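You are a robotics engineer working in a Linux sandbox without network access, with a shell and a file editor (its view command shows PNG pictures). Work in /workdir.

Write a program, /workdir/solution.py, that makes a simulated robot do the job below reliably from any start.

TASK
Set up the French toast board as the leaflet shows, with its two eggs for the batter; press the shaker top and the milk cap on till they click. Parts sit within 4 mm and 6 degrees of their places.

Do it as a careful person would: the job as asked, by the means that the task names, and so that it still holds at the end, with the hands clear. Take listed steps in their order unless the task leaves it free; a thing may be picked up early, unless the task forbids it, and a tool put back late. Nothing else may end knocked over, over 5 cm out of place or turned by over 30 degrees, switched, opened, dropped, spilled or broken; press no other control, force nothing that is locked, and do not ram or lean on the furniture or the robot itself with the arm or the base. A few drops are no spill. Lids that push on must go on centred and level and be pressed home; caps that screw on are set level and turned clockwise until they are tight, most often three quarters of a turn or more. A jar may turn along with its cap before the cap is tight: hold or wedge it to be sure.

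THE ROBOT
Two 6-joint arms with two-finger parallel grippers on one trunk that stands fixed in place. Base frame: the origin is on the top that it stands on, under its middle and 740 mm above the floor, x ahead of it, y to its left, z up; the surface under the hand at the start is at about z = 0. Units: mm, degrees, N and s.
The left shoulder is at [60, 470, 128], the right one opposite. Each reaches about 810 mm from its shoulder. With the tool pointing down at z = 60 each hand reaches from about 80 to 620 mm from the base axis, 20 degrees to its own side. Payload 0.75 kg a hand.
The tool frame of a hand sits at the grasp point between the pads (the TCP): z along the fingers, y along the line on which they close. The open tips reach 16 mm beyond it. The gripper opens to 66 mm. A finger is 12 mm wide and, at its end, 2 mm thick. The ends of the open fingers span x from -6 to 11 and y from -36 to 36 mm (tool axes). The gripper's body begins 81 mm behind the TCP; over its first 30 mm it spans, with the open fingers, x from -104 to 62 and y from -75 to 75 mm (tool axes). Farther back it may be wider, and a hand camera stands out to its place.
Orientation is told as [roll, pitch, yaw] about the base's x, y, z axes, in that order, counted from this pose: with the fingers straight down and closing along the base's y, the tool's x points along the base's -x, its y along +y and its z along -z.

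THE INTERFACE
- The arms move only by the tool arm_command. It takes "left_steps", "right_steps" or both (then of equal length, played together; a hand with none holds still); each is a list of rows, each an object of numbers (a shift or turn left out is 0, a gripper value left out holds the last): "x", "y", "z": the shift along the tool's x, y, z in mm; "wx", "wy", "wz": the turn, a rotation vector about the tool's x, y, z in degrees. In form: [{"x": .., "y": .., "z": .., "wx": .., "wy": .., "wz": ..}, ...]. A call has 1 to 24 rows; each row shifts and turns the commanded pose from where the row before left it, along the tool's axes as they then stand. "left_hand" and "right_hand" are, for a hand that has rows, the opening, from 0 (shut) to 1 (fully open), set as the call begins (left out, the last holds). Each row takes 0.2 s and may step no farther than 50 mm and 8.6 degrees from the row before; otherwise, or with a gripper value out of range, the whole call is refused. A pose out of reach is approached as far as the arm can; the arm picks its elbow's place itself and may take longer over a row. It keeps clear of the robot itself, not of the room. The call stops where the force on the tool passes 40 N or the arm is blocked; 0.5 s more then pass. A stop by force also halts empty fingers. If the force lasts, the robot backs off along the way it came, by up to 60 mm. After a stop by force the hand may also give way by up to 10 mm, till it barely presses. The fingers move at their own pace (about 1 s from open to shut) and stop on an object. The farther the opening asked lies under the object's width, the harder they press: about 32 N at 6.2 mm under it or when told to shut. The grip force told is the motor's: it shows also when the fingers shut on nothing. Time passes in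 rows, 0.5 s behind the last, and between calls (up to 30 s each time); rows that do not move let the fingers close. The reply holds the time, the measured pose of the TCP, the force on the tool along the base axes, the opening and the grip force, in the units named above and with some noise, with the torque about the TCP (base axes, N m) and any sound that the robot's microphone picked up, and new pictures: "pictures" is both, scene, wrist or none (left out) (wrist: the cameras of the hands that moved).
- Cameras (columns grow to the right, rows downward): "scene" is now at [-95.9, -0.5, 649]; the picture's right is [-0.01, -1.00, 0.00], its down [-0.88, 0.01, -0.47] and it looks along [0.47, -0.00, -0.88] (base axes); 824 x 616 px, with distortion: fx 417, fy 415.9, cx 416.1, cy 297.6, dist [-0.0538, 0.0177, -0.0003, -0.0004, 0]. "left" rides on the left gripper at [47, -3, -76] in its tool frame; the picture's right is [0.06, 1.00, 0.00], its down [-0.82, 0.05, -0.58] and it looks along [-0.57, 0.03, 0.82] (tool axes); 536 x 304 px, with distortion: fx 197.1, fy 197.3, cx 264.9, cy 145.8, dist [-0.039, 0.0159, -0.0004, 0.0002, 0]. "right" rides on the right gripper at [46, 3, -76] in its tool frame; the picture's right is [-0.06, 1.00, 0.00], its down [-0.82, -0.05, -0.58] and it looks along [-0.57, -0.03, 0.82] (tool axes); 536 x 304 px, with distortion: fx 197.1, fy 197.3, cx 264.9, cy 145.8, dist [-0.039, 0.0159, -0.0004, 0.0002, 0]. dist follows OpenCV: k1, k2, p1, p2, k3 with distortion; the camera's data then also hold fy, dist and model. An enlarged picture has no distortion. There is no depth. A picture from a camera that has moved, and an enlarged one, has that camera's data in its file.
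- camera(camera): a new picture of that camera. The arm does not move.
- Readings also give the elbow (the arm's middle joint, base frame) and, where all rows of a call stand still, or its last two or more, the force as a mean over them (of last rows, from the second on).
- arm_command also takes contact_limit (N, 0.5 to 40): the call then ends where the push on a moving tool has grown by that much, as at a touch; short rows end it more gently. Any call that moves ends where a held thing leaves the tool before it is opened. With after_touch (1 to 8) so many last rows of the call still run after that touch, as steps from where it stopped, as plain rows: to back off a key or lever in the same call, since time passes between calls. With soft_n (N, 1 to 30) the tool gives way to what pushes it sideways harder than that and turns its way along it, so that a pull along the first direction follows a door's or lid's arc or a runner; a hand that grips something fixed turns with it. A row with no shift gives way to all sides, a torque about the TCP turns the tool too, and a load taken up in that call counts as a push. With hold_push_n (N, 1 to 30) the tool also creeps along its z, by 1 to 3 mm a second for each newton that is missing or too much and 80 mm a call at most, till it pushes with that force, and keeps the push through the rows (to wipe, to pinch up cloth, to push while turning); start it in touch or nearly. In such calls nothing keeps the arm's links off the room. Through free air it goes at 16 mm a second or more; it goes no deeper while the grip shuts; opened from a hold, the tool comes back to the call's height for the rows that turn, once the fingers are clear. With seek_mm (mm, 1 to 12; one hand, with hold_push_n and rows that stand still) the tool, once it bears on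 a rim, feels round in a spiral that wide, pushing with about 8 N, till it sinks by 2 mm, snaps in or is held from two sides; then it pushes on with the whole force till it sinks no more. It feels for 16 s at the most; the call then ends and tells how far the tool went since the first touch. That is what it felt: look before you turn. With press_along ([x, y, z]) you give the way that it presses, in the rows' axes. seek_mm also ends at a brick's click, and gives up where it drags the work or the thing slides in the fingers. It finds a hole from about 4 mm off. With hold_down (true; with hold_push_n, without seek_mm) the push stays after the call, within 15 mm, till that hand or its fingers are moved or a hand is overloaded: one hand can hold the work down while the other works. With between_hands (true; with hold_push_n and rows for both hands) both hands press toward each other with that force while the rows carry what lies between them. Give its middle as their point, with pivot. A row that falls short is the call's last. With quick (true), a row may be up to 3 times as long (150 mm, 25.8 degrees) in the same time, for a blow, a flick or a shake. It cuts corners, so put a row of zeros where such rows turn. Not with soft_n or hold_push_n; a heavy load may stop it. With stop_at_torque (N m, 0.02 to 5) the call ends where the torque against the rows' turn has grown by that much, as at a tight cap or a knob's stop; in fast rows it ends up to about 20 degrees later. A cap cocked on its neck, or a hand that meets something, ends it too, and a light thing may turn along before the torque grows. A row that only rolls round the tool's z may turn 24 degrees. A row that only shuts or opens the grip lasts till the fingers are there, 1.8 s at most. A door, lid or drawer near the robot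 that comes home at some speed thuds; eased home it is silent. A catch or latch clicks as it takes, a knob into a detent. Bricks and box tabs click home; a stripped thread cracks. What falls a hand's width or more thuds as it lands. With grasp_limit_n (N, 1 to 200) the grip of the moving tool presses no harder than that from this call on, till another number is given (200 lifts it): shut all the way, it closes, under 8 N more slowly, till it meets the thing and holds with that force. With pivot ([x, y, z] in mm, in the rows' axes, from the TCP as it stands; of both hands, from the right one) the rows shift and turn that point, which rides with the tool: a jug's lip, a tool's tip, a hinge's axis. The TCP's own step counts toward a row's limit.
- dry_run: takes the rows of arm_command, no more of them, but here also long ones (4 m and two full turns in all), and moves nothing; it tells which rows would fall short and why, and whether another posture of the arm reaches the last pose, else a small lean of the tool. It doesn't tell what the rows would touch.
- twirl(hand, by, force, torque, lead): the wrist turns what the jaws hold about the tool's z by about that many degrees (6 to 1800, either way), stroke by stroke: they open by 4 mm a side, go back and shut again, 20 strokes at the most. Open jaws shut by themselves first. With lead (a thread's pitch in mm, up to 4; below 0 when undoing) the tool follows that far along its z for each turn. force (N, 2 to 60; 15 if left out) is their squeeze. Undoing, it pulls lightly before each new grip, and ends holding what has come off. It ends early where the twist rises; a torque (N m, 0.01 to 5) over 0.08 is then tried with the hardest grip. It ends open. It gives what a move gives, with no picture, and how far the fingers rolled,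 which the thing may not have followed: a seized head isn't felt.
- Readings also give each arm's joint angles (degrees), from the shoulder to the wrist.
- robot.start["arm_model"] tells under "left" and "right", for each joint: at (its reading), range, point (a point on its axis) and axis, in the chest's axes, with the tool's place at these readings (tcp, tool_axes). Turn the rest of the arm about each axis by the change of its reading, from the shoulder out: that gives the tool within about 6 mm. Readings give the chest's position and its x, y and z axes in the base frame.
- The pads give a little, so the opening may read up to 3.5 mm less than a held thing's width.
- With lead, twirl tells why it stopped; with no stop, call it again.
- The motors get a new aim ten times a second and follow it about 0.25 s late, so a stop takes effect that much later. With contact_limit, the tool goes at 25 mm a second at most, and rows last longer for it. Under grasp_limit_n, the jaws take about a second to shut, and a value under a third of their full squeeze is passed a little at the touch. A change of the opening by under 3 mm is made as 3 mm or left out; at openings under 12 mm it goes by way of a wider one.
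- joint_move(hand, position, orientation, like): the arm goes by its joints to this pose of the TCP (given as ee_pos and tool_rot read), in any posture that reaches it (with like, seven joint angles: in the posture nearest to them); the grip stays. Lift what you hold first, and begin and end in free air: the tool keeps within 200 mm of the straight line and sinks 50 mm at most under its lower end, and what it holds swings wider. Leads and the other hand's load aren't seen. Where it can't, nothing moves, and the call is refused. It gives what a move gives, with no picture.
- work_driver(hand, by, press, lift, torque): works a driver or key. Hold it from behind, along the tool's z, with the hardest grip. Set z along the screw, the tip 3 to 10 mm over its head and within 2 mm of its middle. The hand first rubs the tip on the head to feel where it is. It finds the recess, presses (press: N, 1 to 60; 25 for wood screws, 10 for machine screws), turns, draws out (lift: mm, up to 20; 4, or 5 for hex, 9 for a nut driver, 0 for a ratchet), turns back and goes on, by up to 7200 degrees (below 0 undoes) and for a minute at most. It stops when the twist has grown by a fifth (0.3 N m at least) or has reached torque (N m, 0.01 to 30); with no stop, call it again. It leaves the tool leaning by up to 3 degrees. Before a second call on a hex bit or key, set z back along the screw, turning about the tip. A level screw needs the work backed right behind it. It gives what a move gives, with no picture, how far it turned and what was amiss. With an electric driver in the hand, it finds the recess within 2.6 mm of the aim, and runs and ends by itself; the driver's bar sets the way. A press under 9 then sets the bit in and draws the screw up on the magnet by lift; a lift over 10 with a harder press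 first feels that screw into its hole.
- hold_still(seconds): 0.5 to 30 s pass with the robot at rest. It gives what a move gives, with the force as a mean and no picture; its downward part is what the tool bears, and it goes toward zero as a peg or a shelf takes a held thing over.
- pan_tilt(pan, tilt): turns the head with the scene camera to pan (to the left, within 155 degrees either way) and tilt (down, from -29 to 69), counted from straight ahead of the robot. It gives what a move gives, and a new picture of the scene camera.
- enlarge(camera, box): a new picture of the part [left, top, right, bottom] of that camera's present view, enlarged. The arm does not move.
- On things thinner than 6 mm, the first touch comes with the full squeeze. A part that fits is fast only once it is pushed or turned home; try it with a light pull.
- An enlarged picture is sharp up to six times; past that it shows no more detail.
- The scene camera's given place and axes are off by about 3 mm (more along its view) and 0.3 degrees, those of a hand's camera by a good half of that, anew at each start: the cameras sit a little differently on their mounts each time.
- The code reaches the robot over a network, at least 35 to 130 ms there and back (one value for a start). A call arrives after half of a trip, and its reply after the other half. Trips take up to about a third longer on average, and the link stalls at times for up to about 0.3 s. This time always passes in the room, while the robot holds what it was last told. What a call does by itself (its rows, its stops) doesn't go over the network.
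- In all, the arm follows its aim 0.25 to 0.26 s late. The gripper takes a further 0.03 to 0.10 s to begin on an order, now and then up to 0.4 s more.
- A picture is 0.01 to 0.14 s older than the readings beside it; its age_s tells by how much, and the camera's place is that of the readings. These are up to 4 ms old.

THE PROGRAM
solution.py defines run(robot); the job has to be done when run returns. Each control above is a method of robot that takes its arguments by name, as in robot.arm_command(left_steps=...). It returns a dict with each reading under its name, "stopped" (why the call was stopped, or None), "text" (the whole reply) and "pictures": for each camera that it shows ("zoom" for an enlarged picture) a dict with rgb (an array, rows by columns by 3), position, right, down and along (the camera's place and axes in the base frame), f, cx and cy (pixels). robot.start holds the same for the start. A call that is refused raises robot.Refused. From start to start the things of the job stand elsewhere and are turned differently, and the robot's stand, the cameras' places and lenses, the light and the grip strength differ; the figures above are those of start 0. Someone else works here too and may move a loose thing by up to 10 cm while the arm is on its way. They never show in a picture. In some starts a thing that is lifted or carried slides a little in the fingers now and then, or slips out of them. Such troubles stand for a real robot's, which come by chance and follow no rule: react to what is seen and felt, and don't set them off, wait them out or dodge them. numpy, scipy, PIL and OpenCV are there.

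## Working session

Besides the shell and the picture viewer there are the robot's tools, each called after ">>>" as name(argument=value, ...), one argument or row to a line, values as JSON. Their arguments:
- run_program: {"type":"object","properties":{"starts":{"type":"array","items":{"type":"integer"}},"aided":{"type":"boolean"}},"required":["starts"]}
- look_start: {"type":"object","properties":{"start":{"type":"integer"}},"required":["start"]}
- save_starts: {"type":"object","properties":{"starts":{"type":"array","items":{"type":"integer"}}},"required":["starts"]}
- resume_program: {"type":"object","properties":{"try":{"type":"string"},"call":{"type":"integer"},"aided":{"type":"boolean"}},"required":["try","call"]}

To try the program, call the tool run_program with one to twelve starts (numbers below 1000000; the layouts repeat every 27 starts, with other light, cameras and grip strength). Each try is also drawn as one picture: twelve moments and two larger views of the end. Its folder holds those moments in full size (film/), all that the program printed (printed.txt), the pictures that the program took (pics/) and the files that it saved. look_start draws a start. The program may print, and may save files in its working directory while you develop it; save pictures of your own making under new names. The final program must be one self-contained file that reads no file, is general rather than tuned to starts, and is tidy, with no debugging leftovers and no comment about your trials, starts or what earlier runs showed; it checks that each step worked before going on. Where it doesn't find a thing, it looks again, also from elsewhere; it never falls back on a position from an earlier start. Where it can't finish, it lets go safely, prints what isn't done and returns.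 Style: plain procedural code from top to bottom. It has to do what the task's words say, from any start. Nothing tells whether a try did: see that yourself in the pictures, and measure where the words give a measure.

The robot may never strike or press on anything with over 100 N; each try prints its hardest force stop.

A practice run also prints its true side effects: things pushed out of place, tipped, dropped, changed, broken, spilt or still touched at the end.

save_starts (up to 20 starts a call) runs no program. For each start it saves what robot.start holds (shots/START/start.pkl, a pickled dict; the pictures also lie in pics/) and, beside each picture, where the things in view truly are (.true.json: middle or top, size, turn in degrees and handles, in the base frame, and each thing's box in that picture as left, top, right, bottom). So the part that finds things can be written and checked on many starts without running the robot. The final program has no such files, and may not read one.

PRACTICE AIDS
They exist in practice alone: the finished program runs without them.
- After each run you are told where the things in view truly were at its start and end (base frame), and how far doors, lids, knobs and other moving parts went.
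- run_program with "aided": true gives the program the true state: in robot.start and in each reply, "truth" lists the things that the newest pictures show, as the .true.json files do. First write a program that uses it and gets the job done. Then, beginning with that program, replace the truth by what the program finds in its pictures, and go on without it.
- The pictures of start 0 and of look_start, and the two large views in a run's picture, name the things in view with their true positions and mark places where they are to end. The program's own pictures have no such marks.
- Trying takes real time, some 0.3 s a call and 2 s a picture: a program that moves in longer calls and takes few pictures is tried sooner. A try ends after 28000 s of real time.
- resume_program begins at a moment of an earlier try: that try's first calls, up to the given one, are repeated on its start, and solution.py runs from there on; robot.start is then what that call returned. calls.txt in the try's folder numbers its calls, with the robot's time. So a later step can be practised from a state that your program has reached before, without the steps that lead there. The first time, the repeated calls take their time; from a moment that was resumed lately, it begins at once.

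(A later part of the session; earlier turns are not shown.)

>>> run_program(
  starts=[227,228,229,230,231,232,233,234,235,236,237,238],
  aided=false,
)

```text
start 227: the program ran to its end; ended at 757 s after 686 calls; force stops 0; side effects: none; picture: runs/039_start227/film.png
truly, at the start (base frame, mm): station board middle [321.0, 3.0, 36.0], turned -90.0 degrees; dipping tub middle [428.0, 363.0, 42.0], turned -92.0 degrees; dipping tub middle [417.0, -383.0, 42.0], turned -96.0 degrees; white egg middle [316.0, 413.0, 32.0], turned -92.0 degrees; white egg middle [313.0, 323.0, 32.0], turned -92.0 degrees; small milk bottle middle [308.0, -302.0, 59.0], turned -96.0 degrees; square cinnamon shaker middle [300.0, -376.0, 44.0], turned -96.0 degrees; vanilla bottle middle [292.0, -444.0, 49.0], turned -96.0 degrees; beating fork middle [236.0, 371.0, 18.0], turned 178.0 degrees; milk bottle cap middle [93.0, -296.0, 6.0], turned -48.0 degrees; shaker top middle [229.0, -380.0, 12.0], turned -160.0 degrees; french toast board leaflet middle [580.0, -10.0, 133.0], turned -90.0 degrees; milk and spice tray middle [330.0, -373.0, 6.0], turned -96.0 degrees; egg tray middle [340.0, 367.0, 8.0], turned -92.0 degrees
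truly, at the end (base frame, mm): station board middle [321.0, 3.0, 36.0], turned -90.0 degrees; dipping tub middle [366.0, 98.0, 54.0], turned -90.0 degrees; dipping tub middle [366.0, -91.0, 54.0], turned -90.0 degrees; white egg middle [252.0, 104.0, 44.0], turned -137.0 degrees; white egg middle [253.0, 167.0, 44.0], turned -122.0 degrees; small milk bottle middle [254.0, 25.0, 71.0], turned -90.0 degrees; square cinnamon shaker middle [254.0, -51.0, 56.0], turned -90.0 degrees; vanilla bottle middle [253.0, -116.0, 61.0], turned -87.0 degrees; beating fork middle [253.0, -170.0, 118.0], turned -90.0 degrees; milk bottle cap middle [254.0, 25.0, 123.0], turned -73.0 degrees; shaker top middle [254.0, -51.0, 91.0], turned -132.0 degrees; milk and spice tray middle [330.0, -373.0, 6.0], turned -96.0 degrees; yellow napkin middle [86.0, 749.0, 24.0], its own corners [[53.0, 779.0, 1.0], [74.0, 631.0, 5.0], [115.0, 775.0, 59.0], [94.0, 873.0, -11.0]], 22% lying open; egg tray middle [340.0, 367.0, 8.0], turned -92.0 degrees
Setback: the cap is not where it was
The board is set up.

start 228: the program ran to its end; ended at 1008 s after 787 calls; force stops 0; side effects: none; picture: runs/039_start228/film.png
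truly, at the start (base frame, mm): station board middle [288.0, 56.0, 36.0], turned -155.0 degrees; dipping tub middle [431.0, 408.0, 42.0], turned -98.0 degrees; dipping tub middle [484.0, -306.0, 42.0], turned -84.0 degrees; white egg middle [326.0, 468.0, 32.0], turned -98.0 degrees; white egg middle [313.0, 379.0, 32.0], turned -98.0 degrees; small milk bottle middle [359.0, -251.0, 59.0], turned -84.0 degrees; square cinnamon shaker middle [367.0, -324.0, 44.0], turned -84.0 degrees; vanilla bottle middle [375.0, -392.0, 49.0], turned -84.0 degrees; beating fork middle [241.0, 435.0, 18.0], turned 172.0 degrees; milk bottle cap middle [91.0, -309.0, 6.0], turned -87.0 degrees; shaker top middle [119.0, -224.0, 8.0], turned -6.0 degrees; milk and spice tray middle [396.0, -315.0, 6.0], turned -84.0 degrees; french toast board leaflet middle [632.0, 81.0, 133.0], turned -89.0 degrees; egg tray middle [344.0, 420.0, 8.0], turned -98.0 degrees
truly, at the end (base frame, mm): station board middle [288.0, 56.0, 36.0], turned -155.0 degrees; dipping tub middle [393.0, 55.0, 54.0], turned -154.0 degrees; dipping tub middle [221.0, -24.0, 54.0], turned 25.0 degrees; white egg middle [409.0, 186.0, 44.0], turned -148.0 degrees; white egg middle [349.0, 159.0, 44.0], turned 38.0 degrees; small milk bottle middle [279.0, 126.0, 71.0], turned 25.0 degrees; square cinnamon shaker middle [210.0, 95.0, 56.0], turned -64.0 degrees; vanilla bottle middle [151.0, 68.0, 61.0], turned 22.0 degrees; beating fork middle [102.0, 45.0, 118.0], turned -155.0 degrees; milk bottle cap middle [279.0, 126.0, 123.0], turned 146.0 degrees; shaker top middle [210.0, 95.0, 91.0], turned 51.0 degrees; egg tray middle [344.0, 420.0, 8.0], turned -98.0 degrees; yellow napkin middle [136.0, 799.0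, 24.0], its own corners [[103.0, 829.0, 1.0], [124.0, 681.0, 5.0], [165.0, 825.0, 59.0], [144.0, 923.0, -11.0]], 22% lying open; milk and spice tray middle [396.0, -315.0, 6.0], turned -84.0 degrees
Setback: the left hand has lost its hold
Setback: the left hand has lost its hold
The board is set up.

start 229: the program ran to its end; ended at 946 s after 794 calls; force stops 1, the hardest at 40 N; side effects: none; picture: runs/039_start229/film.png
truly, at the start (base frame, mm): station board middle [368.0, 95.0, 36.0], turned -91.0 degrees; dipping tub middle [434.0, 456.0, 42.0], turned -91.0 degrees; dipping tub middle [477.0, -272.0, 42.0], turned -84.0 degrees; white egg middle [322.0, 502.0, 32.0], turned -91.0 degrees; white egg middle [321.0, 412.0, 32.0], turned -91.0 degrees; small milk bottle middle [353.0, -216.0, 59.0], turned -84.0 degrees; square cinnamon shaker middle [361.0, -290.0, 44.0], turned -84.0 degrees; vanilla bottle middle [368.0, -357.0, 49.0], turned -84.0 degrees; beating fork middle [242.0, 458.0, 18.0], turned 179.0 degrees; milk bottle cap middle [251.0, -214.0, 10.0], turned -40.0 degrees; shaker top middle [181.0, -324.0, 8.0], turned -21.0 degrees; milk and spice tray middle [390.0, -281.0, 6.0], turned -84.0 degrees; french toast board leaflet middle [634.0, 75.0, 133.0], turned -90.0 degrees; egg tray middle [346.0, 457.0, 8.0], turned -91.0 degrees
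truly, at the end (base frame, mm): station board middle [368.0, 95.0, 36.0], turned -91.0 degrees; dipping tub middle [416.0, 189.0, 54.0], turned -92.0 degrees; dipping tub middle [412.0, 0.0, 54.0], turned -89.0 degrees; white egg middle [302.0, 197.0, 44.0], turned -152.0 degrees; white egg middle [305.0, 262.0, 44.0], turned -122.0 degrees; small milk bottle middle [301.0, 118.0, 71.0], turned -92.0 degrees; square cinnamon shaker middle [299.0, 43.0, 56.0], turned -91.0 degrees; vanilla bottle middle [299.0, -23.0, 61.0], turned -91.0 degrees; beating fork middle [298.0, -76.0, 118.0], turned -92.0 degrees; milk bottle cap middle [301.0, 118.0, 123.0], turned 65.0 degrees; shaker top middle [299.0, 43.0, 91.0], turned -49.0 degrees; egg tray middle [347.0, 457.0, 8.0], turned -91.0 degrees; milk and spice tray middle [390.0, -281.0, 6.0], turned -84.0 degrees
Setback: the right hand has lost its hold
Setback: the right arm was stopped: stopped in row 1 (right hand): the force on the tool passed its limit at 40 N (the readings are from after the stop); the commanded pose is now the measured one
Setback: the right hand has lost its hold
Setback: the fingers haven't closed on the cap alone
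Setback: the fingers don't get to the fork
The board is set up.

start 230: the program ran to its end; ended at 743 s after 642 calls; force stops 0; side effects: none; picture: runs/039_start230/film.png
truly, at the start (base frame, mm): station board middle [369.0, -15.0, 36.0], turned -92.0 degrees; dipping tub middle [454.0, 367.0, 42.0], turned -83.0 degrees; dipping tub middle [467.0, -361.0, 42.0], turned -87.0 degrees; white egg middle [336.0, 398.0, 32.0], turned -83.0 degrees; white egg middle [347.0, 309.0, 32.0], turned -83.0 degrees; small milk bottle middle [345.0, -300.0, 59.0], turned -87.0 degrees; square cinnamon shaker middle [350.0, -374.0, 44.0], turned -87.0 degrees; vanilla bottle middle [354.0, -442.0, 49.0], turned -87.0 degrees; beating fork middle [263.0, 344.0, 18.0], turned -173.0 degrees; milk bottle cap middle [87.0, -289.0, 6.0], turned -92.0 degrees; shaker top middle [284.0, -397.0, 12.0], turned 80.0 degrees; french toast board leaflet middle [633.0, -22.0, 133.0], turned -90.0 degrees; milk and spice tray middle [379.0, -366.0, 6.0], turned -87.0 degrees; egg tray middle [366.0, 357.0, 8.0], turned -83.0 degrees
truly, at the end (base frame, mm): station board middle [369.0, -15.0, 36.0], turned -92.0 degrees; dipping tub middle [418.0, 78.0, 54.0], turned -92.0 degrees; dipping tub middle [411.0, -111.0, 54.0], turned -93.0 degrees; white egg middle [306.0, 88.0, 44.0], turned -130.0 degrees; white egg middle [308.0, 151.0, 44.0], turned -101.0 degrees; small milk bottle middle [302.0, 9.0, 71.0], turned -91.0 degrees; square cinnamon shaker middle [300.0, -66.0, 56.0], turned -2.0 degrees; vanilla bottle middle [296.0, -130.0, 61.0], turned -92.0 degrees; beating fork middle [294.0, -185.0, 118.0], turned -92.0 degrees; milk bottle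 cap middle [302.0, 9.0, 123.0], turned 176.0 degrees; shaker top middle [300.0, -66.0, 91.0], turned 111.0 degrees; yellow napkin middle [136.0, 749.0, 24.0], its own corners [[103.0, 779.0, 1.0], [124.0, 631.0, 5.0], [165.0, 775.0, 59.0], [144.0, 873.0, -11.0]], 22% lying open; milk and spice tray middle [379.0, -367.0, 6.0], turned -86.0 degrees; egg tray middle [366.0, 357.0, 8.0], turned -83.0 degrees
The board is set up.

start 231: the program ran to its end; ended at 780 s after 687 calls; force stops 0; side effects: none; picture: runs/039_start231/film.png
truly, at the start (base frame, mm): station board middle [287.0, -89.0, 36.0], turned -158.0 degrees; dipping tub middle [457.0, 338.0, 42.0], turned -81.0 degrees; dipping tub middle [469.0, -406.0, 42.0], turned -93.0 degrees; white egg middle [339.0, 365.0, 32.0], turned -81.0 degrees; white egg middle [352.0, 276.0, 32.0], turned -81.0 degrees; small milk bottle middle [354.0, -332.0, 59.0], turned -93.0 degrees; square cinnamon shaker middle [351.0, -406.0, 44.0], turned -93.0 degrees; vanilla bottle middle [348.0, -474.0, 49.0], turned -93.0 degrees; beating fork middle [267.0, 309.0, 18.0], turned -171.0 degrees; milk bottle cap middle [186.0, -327.0, 6.0], turned -12.0 degrees; shaker top middle [287.0, -339.0, 12.0], turned -94.0 degrees; french toast board leaflet middle [630.0, -60.0, 133.0], turned -90.0 degrees; egg tray middle [370.0, 325.0, 8.0], turned -81.0 degrees; milk and spice tray middle [381.0, -402.0, 6.0], turned -93.0 degrees
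truly, at the end (base frame, mm): station board middle [287.0, -89.0, 36.0], turned -158.0 degrees; dipping tub middle [393.0, -96.0, 54.0], turned -158.0 degrees; dipping tub middle [217.0, -166.0, 54.0], turned 23.0 degrees; white egg middle [356.0, 10.0, 44.0], turned -149.0 degrees; white egg middle [416.0, 34.0, 44.0], turned -88.0 degrees; small milk bottle middle [282.0, -19.0, 71.0], turned 22.0 degrees; square cinnamon shaker middle [212.0, -46.0, 56.0], turned -68.0 degrees; vanilla bottle middle [153.0, -70.0, 61.0], turned 22.0 degrees; beating fork middle [101.0, -90.0, 118.0], turned -158.0 degrees; milk bottle cap middle [282.0, -19.0, 123.0], turned -20.0 degrees; shaker top middle [212.0, -46.0, 91.0], turned -44.0 degrees; yellow napkin middle [136.0, 699.0, 24.0], its own corners [[103.0, 729.0, 1.0], [124.0, 581.0, 5.0], [165.0, 725.0, 59.0], [144.0, 823.0, -11.0]], 22% lying open; milk and spice tray middle [381.0, -402.0, 6.0], turned -93.0 degrees; egg tray middle [370.0, 325.0, 8.0], turned -81.0 degrees
The board is set up.

start 232: the program ran to its end; ended at 836 s after 717 calls; force stops 0; side effects: none; picture: runs/039_start232/film.png
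truly, at the start (base frame, mm): station board middle [284.0, 84.0, 36.0], turned -15.0 degrees; dipping tub middle [441.0, 453.0, 42.0], turned -99.0 degrees; dipping tub middle [453.0, -245.0, 42.0], turned -90.0 degrees; white egg middle [336.0, 515.0, 32.0], turned -99.0 degrees; white egg middle [322.0, 426.0, 32.0], turned -99.0 degrees; small milk bottle middle [335.0, -177.0, 59.0], turned -90.0 degrees; square cinnamon shaker middle [335.0, -251.0, 44.0], turned -90.0 degrees; vanilla bottle middle [335.0, -319.0, 49.0], turned -90.0 degrees; beating fork middle [251.0, 482.0, 18.0], turned 171.0 degrees; milk bottle cap middle [110.0, -278.0, 6.0], turned -152.0 degrees; shaker top middle [240.0, -171.0, 12.0], turned -165.0 degrees; milk and spice tray middle [365.0, -245.0, 6.0], turned -90.0 degrees; egg tray middle [354.0, 466.0, 8.0], turned -99.0 degrees; french toast board leaflet middle [636.0, 106.0, 133.0], turned -90.0 degrees
truly, at the end (base frame, mm): station board middle [284.0, 84.0, 36.0], turned -15.0 degrees; dipping tub middle [205.0, 153.0, 54.0], turned 163.0 degrees; dipping tub middle [386.0, 102.0, 54.0], turned 162.0 degrees; white egg middle [107.0, 62.0, 44.0], turned 170.0 degrees; white egg middle [169.0, 45.0, 44.0], turned -173.0 degrees; small milk bottle middle [245.0, 25.0, 71.0], turned -16.0 degrees; square cinnamon shaker middle [318.0, 5.0, 56.0], turned -105.0 degrees; vanilla bottle middle [380.0, -12.0, 61.0], turned -16.0 degrees; beating fork middle [431.0, -26.0, 118.0], turned 165.0 degrees; milk bottle cap middle [245.0, 25.0, 123.0], turned 162.0 degrees; shaker top middle [318.0, 5.0, 91.0], turned -166.0 degrees; egg tray middle [354.0, 466.0, 8.0], turned -99.0 degrees; milk and spice tray middle [365.0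, -245.0, 6.0], turned -90.0 degrees
The board is set up.

start 233: the program ran to its end; ended at 710 s after 632 calls; force stops 0; side effects: none; picture: runs/039_start233/film.png
truly, at the start (base frame, mm): station board middle [341.0, -6.0, 36.0], turned -93.0 degrees; dipping tub middle [479.0, 340.0, 42.0], turned -91.0 degrees; dipping tub middle [453.0, -345.0, 42.0], turned -90.0 degrees; white egg middle [367.0, 386.0, 32.0], turned -91.0 degrees; white egg middle [366.0, 296.0, 32.0], turned -91.0 degrees; small milk bottle middle [335.0, -277.0, 59.0], turned -90.0 degrees; square cinnamon shaker middle [335.0, -351.0, 44.0], turned -90.0 degrees; vanilla bottle middle [335.0, -419.0, 49.0], turned -90.0 degrees; beating fork middle [288.0, 342.0, 18.0], turned 179.0 degrees; milk bottle cap middle [170.0, -282.0, 6.0], turned -85.0 degrees; shaker top middle [258.0, -307.0, 12.0], turned 26.0 degrees; milk and spice tray middle [365.0, -345.0, 6.0], turned -90.0 degrees; french toast board leaflet middle [630.0, -10.0, 133.0], turned -90.0 degrees; egg tray middle [391.0, 341.0, 8.0], turned -91.0 degrees
truly, at the end (base frame, mm): station board middle [341.0, -6.0, 36.0], turned -93.0 degrees; dipping tub middle [391.0, 87.0, 54.0], turned -94.0 degrees; dipping tub middle [382.0, -102.0, 54.0], turned -94.0 degrees; white egg middle [278.0, 98.0, 44.0], turned -138.0 degrees; white egg middle [281.0, 162.0, 44.0], turned -105.0 degrees; small milk bottle middle [275.0, 20.0, 71.0], turned -93.0 degrees; square cinnamon shaker middle [271.0, -57.0, 56.0], turned -93.0 degrees; vanilla bottle middle [268.0, -120.0, 61.0], turned -93.0 degrees; beating fork middle [265.0, -175.0, 118.0], turned -93.0 degrees; milk bottle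 cap middle [275.0, 20.0, 123.0], turned -41.0 degrees; shaker top middle [271.0, -57.0, 91.0], turned 20.0 degrees; yellow napkin middle [136.0, 749.0, 24.0], its own corners [[103.0, 779.0, 1.0], [124.0, 631.0, 5.0], [165.0, 775.0, 59.0], [144.0, 873.0, -11.0]], 22% lying open; milk and spice tray middle [365.0, -345.0, 6.0], turned -90.0 degrees; egg tray middle [391.0, 341.0, 8.0], turned -91.0 degrees
The board is set up.

start 234: the program ran to its end; ended at 1033 s after 931 calls; force stops 0; side effects: none; picture: runs/039_start234/film.png
truly, at the start (base frame, mm): station board middle [217.0, 86.0, 36.0], turned 96.0 degrees; dipping tub middle [417.0, 479.0, 42.0], turned -86.0 degrees; dipping tub middle [443.0, -271.0, 42.0], turned -84.0 degrees; white egg middle [301.0, 515.0, 32.0], turned -86.0 degrees; white egg middle [308.0, 426.0, 32.0], turned -86.0 degrees; small milk bottle middle [318.0, -216.0, 59.0], turned -84.0 degrees; square cinnamon shaker middle [326.0, -290.0, 44.0], turned -84.0 degrees; vanilla bottle middle [333.0, -357.0, 49.0], turned -84.0 degrees; beating fork middle [225.0, 464.0, 18.0], turned -176.0 degrees; milk bottle cap middle [134.0, -314.0, 6.0], turned -117.0 degrees; shaker top middle [91.0, -187.0, 8.0], turned -54.0 degrees; french toast board leaflet middle [585.0, 79.0, 133.0], turned -88.0 degrees; milk and spice tray middle [355.0, -281.0, 6.0], turned -84.0 degrees; egg tray middle [329.0, 473.0, 8.0], turned -86.0 degrees
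truly, at the end (base frame, mm): station board middle [217.0, 86.0, 36.0], turned 96.0 degrees; dipping tub middle [162.0, 176.0, 54.0], turned -85.0 degrees; dipping tub middle [183.0, -14.0, 54.0], turned -84.0 degrees; white egg middle [303.0, -69.0, 44.0], turned -109.0 degrees; white egg middle [296.0, -5.0, 44.0], turned -124.0 degrees; small milk bottle middle [287.0, 71.0, 71.0], turned -85.0 degrees; square cinnamon shaker middle [279.0, 147.0, 56.0], turned -84.0 degrees; vanilla bottle middle [273.0, 211.0, 61.0], turned 97.0 degrees; beating fork middle [266.0, 266.0, 118.0], turned -80.0 degrees; milk bottle cap middle [287.0, 71.0, 123.0], turned -6.0 degrees; shaker top middle [279.0, 147.0, 91.0], turned 12.0 degrees; egg tray middle [329.0, 473.0, 8.0], turned -86.0 degrees; milk and spice tray middle [355.0, -281.0, 6.0], turned -84.0 degrees
Setback: the vanilla doesn't go in
The board is set up.

start 235: the program ran to its end; ended at 888 s after 711 calls; force stops 0; side effects: none; picture: runs/039_start235/film.png
truly, at the start (base frame, mm): station board middle [275.0, 79.0, 36.0], turned -90.0 degrees; dipping tub middle [424.0, 435.0, 42.0], turned -99.0 degrees; dipping tub middle [406.0, -256.0, 42.0], turned -88.0 degrees; white egg middle [320.0, 497.0, 32.0], turned -99.0 degrees; white egg middle [305.0, 409.0, 32.0], turned -99.0 degrees; small milk bottle middle [287.0, -191.0, 59.0], turned -88.0 degrees; square cinnamon shaker middle [289.0, -265.0, 44.0], turned -88.0 degrees; vanilla bottle middle [290.0, -333.0, 49.0], turned -88.0 degrees; beating fork middle [234.0, 466.0, 18.0], turned 171.0 degrees; milk bottle cap middle [205.0, -267.0, 10.0], turned -24.0 degrees; shaker top middle [89.0, -162.0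, 8.0], turned -4.0 degrees; milk and spice tray middle [318.0, -258.0, 6.0], turned -88.0 degrees; french toast board leaflet middle [580.0, 90.0, 133.0], turned -90.0 degrees; egg tray middle [337.0, 449.0, 8.0], turned -99.0 degrees
truly, at the end (base frame, mm): station board middle [275.0, 79.0, 36.0], turned -90.0 degrees; dipping tub middle [321.0, 173.0, 54.0], turned -91.0 degrees; dipping tub middle [319.0, -16.0, 54.0], turned -90.0 degrees; white egg middle [208.0, 178.0, 44.0], turned 61.0 degrees; white egg middle [209.0, 244.0, 44.0], turned -141.0 degrees; small milk bottle middle [206.0, 101.0, 71.0], turned -91.0 degrees; square cinnamon shaker middle [207.0, 25.0, 56.0], turned -91.0 degrees; vanilla bottle middle [205.0, -38.0, 61.0], turned -90.0 degrees; beating fork middle [205.0, -92.0, 118.0], turned -90.0 degrees; milk bottle cap middle [206.0, 101.0, 123.0], turned 40.0 degrees; shaker top middle [207.0, 25.0, 91.0], turned -4.0 degrees; egg tray middle [337.0, 449.0, 8.0], turned -99.0 degrees; milk and spice tray middle [319.0, -258.0, 6.0], turned -88.0 degrees
Setback: the left hand has lost its hold
The board is set up.

start 236: the program ran to its end; ended at 993 s after 823 calls; force stops 0; side effects: none; picture: runs/039_start236/film.png
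truly, at the start (base frame, mm): station board middle [310.0, -93.0, 36.0], turned 0.0 degrees; dipping tub middle [473.0, 303.0, 42.0], turned -89.0 degrees; dipping tub middle [494.0, -431.0, 42.0], turned -98.0 degrees; white egg middle [359.0, 346.0, 32.0], turned -89.0 degrees; white egg middle [361.0, 256.0, 32.0], turned -89.0 degrees; small milk bottle middle [386.0, -347.0, 59.0], turned -98.0 degrees; square cinnamon shaker middle [376.0, -421.0, 44.0], turned -98.0 degrees; vanilla bottle middle [367.0, -488.0, 49.0], turned -98.0 degrees; beating fork middle [281.0, 300.0, 18.0], turned -179.0 degrees; milk bottle cap middle [173.0, -332.0, 6.0], turned 2.0 degrees; shaker top middle [79.0, -336.0, 8.0], turned 46.0 degrees; milk and spice tray middle [407.0, -419.0, 6.0], turned -98.0 degrees; french toast board leaflet middle [630.0, -60.0, 133.0], turned -90.0 degrees; egg tray middle [385.0, 301.0, 8.0], turned -89.0 degrees
truly, at the end (base frame, mm): station board middle [310.0, -93.0, 36.0], turned 0.0 degrees; dipping tub middle [405.0, -49.0, 54.0], turned -180.0 degrees; dipping tub middle [215.0, -47.0, 54.0], turned 0.0 degrees; white egg middle [210.0, -161.0, 44.0], turned -120.0 degrees; white egg middle [145.0, -160.0, 44.0], turned -149.0 degrees; small milk bottle middle [288.0, -161.0, 71.0], turned 0.0 degrees; square cinnamon shaker middle [364.0, -161.0, 56.0], turned -90.0 degrees; vanilla bottle middle [428.0, -161.0, 61.0], turned 1.0 degrees; beating fork middle [482.0, -162.0, 118.0], turned -180.0 degrees; milk bottle cap middle [288.0, -161.0, 123.0], turned 32.0 degrees; shaker top middle [364.0, -161.0, 91.0], turned -60.0 degrees; yellow napkin middle [136.0, 699.0, 24.0], its own corners [[103.0, 729.0, 1.0], [124.0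, 581.0, 5.0], [165.0, 725.0, 59.0], [144.0, 823.0, -11.0]], 22% lying open; milk and spice tray middle [407.0, -419.0, 6.0], turned -98.0 degrees; egg tray middle [385.0, 301.0, 8.0], turned -89.0 degrees
The board is set up.

start 237: the program ran to its end; ended at 779 s after 656 calls; force stops 0; side effects: none; picture: runs/039_start237/film.png
truly, at the start (base frame, mm): station board middle [327.0, -16.0, 36.0], turned -90.0 degrees; dipping tub middle [453.0, 364.0, 42.0], turned -96.0 degrees; dipping tub middle [453.0, -345.0, 42.0], turned -90.0 degrees; white egg middle [346.0, 421.0, 32.0], turned -96.0 degrees; white egg middle [336.0, 332.0, 32.0], turned -96.0 degrees; small milk bottle middle [335.0, -277.0, 59.0], turned -90.0 degrees; square cinnamon shaker middle [335.0, -351.0, 44.0], turned -90.0 degrees; vanilla bottle middle [335.0, -419.0, 49.0], turned -90.0 degrees; beating fork middle [263.0, 385.0, 18.0], turned 174.0 degrees; milk bottle cap middle [139.0, -302.0, 6.0], turned 79.0 degrees; shaker top middle [256.0, -313.0, 12.0], turned -50.0 degrees; milk and spice tray middle [365.0, -345.0, 6.0], turned -90.0 degrees; french toast board leaflet middle [629.0, 10.0, 133.0], turned -91.0 degrees; egg tray middle [366.0, 374.0, 8.0], turned -96.0 degrees
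truly, at the end (base frame, mm): station board middle [327.0, -16.0, 36.0], turned -90.0 degrees; dipping tub middle [373.0, 79.0, 54.0], turned -90.0 degrees; dipping tub middle [371.0, -110.0, 54.0], turned -91.0 degrees; white egg middle [261.0, 85.0, 44.0], turned -143.0 degrees; white egg middle [260.0, 150.0, 44.0], turned -127.0 degrees; small milk bottle middle [258.0, 6.0, 71.0], turned -89.0 degrees; square cinnamon shaker middle [259.0, -69.0, 56.0], turned -90.0 degrees; vanilla bottle middle [258.0, -134.0, 61.0], turned -87.0 degrees; beating fork middle [257.0, -187.0, 118.0], turned -90.0 degrees; milk bottle cap middle [258.0, 6.0, 123.0], turned 49.0 degrees; shaker top middle [259.0, -69.0, 91.0], turned -18.0 degrees; yellow napkin middle [136.0, 749.0, 24.0], its own corners [[103.0, 779.0, 1.0], [124.0, 631.0, 5.0], [165.0, 775.0, 59.0], [144.0, 873.0, -11.0]], 22% lying open; milk and spice tray middle [365.0, -345.0, 6.0], turned -90.0 degrees; egg tray middle [366.0, 374.0, 8.0], turned -96.0 degrees
The board is set up.

start 238: the program ran to its end; ended at 757 s after 674 calls; force stops 0; side effects: none; picture: runs/039_start238/film.png
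truly, at the start (base frame, mm): station board middle [322.0, -3.0, 36.0], turned -91.0 degrees; dipping tub middle [474.0, 370.0, 42.0], turned -85.0 degrees; dipping tub middle [463.0, -347.0, 42.0], turned -87.0 degrees; white egg middle [358.0, 405.0, 32.0], turned -85.0 degrees; white egg middle [365.0, 315.0, 32.0], turned -85.0 degrees; small milk bottle middle [342.0, -285.0, 59.0], turned -87.0 degrees; square cinnamon shaker middle [345.0, -359.0, 44.0], turned -87.0 degrees; vanilla bottle middle [348.0, -427.0, 49.0], turned -87.0 degrees; beating fork middle [283.0, 353.0, 18.0], turned -175.0 degrees; milk bottle cap middle [126.0, -301.0, 6.0], turned -170.0 degrees; shaker top middle [253.0, -381.0, 12.0], turned 34.0 degrees; french toast board leaflet middle [630.0, -10.0, 133.0], turned -90.0 degrees; milk and spice tray middle [375.0, -351.0, 6.0], turned -87.0 degrees; egg tray middle [387.0, 362.0, 8.0], turned -85.0 degrees
truly, at the end (base frame, mm): station board middle [322.0, -3.0, 36.0], turned -91.0 degrees; dipping tub middle [368.0, 91.0, 54.0], turned -93.0 degrees; dipping tub middle [367.0, -99.0, 54.0], turned -91.0 degrees; white egg middle [256.0, 97.0, 44.0], turned -131.0 degrees; white egg middle [256.0, 161.0, 44.0], turned -115.0 degrees; small milk bottle middle [254.0, 19.0, 71.0], turned -91.0 degrees; square cinnamon shaker middle [254.0, -57.0, 56.0], turned 0.0 degrees; vanilla bottle middle [252.0, -122.0, 61.0], turned -89.0 degrees; beating fork middle [251.0, -175.0, 118.0], turned -91.0 degrees; milk bottle cap middle [254.0, 19.0, 123.0], turned 126.0 degrees; shaker top middle [254.0, -57.0, 91.0], turned 95.0 degrees; yellow napkin middle [136.0, 749.0, 24.0], its own corners [[103.0, 779.0, 1.0], [124.0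, 631.0, 5.0], [165.0, 775.0, 59.0], [144.0, 873.0, -11.0]], 22% lying open; milk and spice tray middle [375.0, -351.0, 6.0], turned -87.0 degrees; egg tray middle [387.0, 362.0, 8.0], turned -85.0 degrees
The board is set up.
```

```bash
cd /workdir; ls; ls runs | tail -30; ls -la solution.py; wc -l solution.py
```

```text
dev
pics
runs
shots
solution.py
start0
036_start211
037_start183
037_start184
037_start186
037_start188
037_start190
038_start212
038_start213
038_start214
038_start215
038_start216
038_start217
038_start218
038_start219
038_start220
038_start221
038_start222
038_start223
039_start227
039_start228
039_start229
039_start230
039_start231
039_start232
039_start233
039_start234
039_start235
039_start236
039_start237
039_start238
-rw-r--r-- 1 agent agent 78649 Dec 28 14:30 solution.py
1643 solution.py
```

```bash
cd /workdir; ls runs/039_start229 runs/039_start229/film; cat runs/039_start229/printed.txt; echo; cat runs/039_start234/printed.txt; cat dev/final.py
```

```text
runs/039_start229:
calls.txt
film
film.png
pics
printed.txt
solution.py

runs/039_start229/film:
00_0s.png
01_42s.png
02_82s.png
03_121s.png
04_170s.png
05_236s.png
06_298s.png
07_409s.png
08_563s.png
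09_693s.png
10_811s.png
11_946s.png
Setback: the right hand has lost its hold
Setback: the right arm was stopped: stopped in row 1 (right hand): the force on the tool passed its limit at 40 N (the readings are from after the stop); the commanded pose is now the measured one
Setback: the right hand has lost its hold
Setback: the fingers haven't closed on the cap alone
Setback: the fingers don't get to the fork
The board is set up.

Setback: the vanilla doesn't go in
The board is set up.
import pickle, sys, numpy as np, glob
def load(run):
    f=open(f'/workdir/runs/{run}/log.pkl','rb'); L=[]
    while True:
        try: L.append(pickle.load(f))
        except EOFError: return L
SEATS={'dipping tub':([(-95,45),(95,45)],54,180),'white egg':([(-165,-68),(-100,-68)],44,0),'small milk':([(-22,-68)],71,180),'bottle cap':([(-22,-68)],123,0),
 'cinnamon':([(54,-68)],56,90),'shaker top':([(54,-68)],91,0),'vanilla':([(118,-68)],61,180),'fork':([(172.2,-68)],118,180)}
runs=[r.split('/')[-1] for a in sys.argv[1:] for r in sorted(glob.glob(f'/workdir/runs/{a}*'))]
for run in runs:
    L=load(run); T=[]
    for n,name,kw,r in L[::-1]:
        if r.get('pictures') and r.get('truth'):
            for t in r['truth']:
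                if 'centre' in t and not any(u['name']==t['name'] and (np.linalg.norm(np.subtract(u['centre'],t['centre']))<30 or not ('tub' in t['name'] or 'white egg' in t['name'])) for u in T): T.append(t)
            if L[-1][0]-n>4: break
    b=[t for t in T if 'station' in t['name']][0]; a=np.radians(b['yaw']); R=np.array([[np.cos(a),-np.sin(a)],[np.sin(a),np.cos(a)]])
    out=[]; wp=wy=wt=0
    for t in T:
        for k,(ss,z,per) in SEATS.items():
            if k in t['name']:
                p=(np.array(t['centre'][:2])-b['centre'][:2])@R
                e=min(np.linalg.norm([*(p-s),t['centre'][2]-z]) for s in ss); d=(t['yaw']-b['yaw']); y=min(d%per,-d%per) if per else 0; ti=t.get('tilt') or 0
                wp,wy,wt=max(wp,e),max(wy,y),max(wt,ti)
                if e>3 or y>4 or ti>3: out.append(f'{k} e{e:.1f} y{y:.0f} t{ti}')
    print(run,f'calls {L[-1][0]} worst {wp:.1f}mm yaw {wy:.0f} tilt {wt}',out)
```

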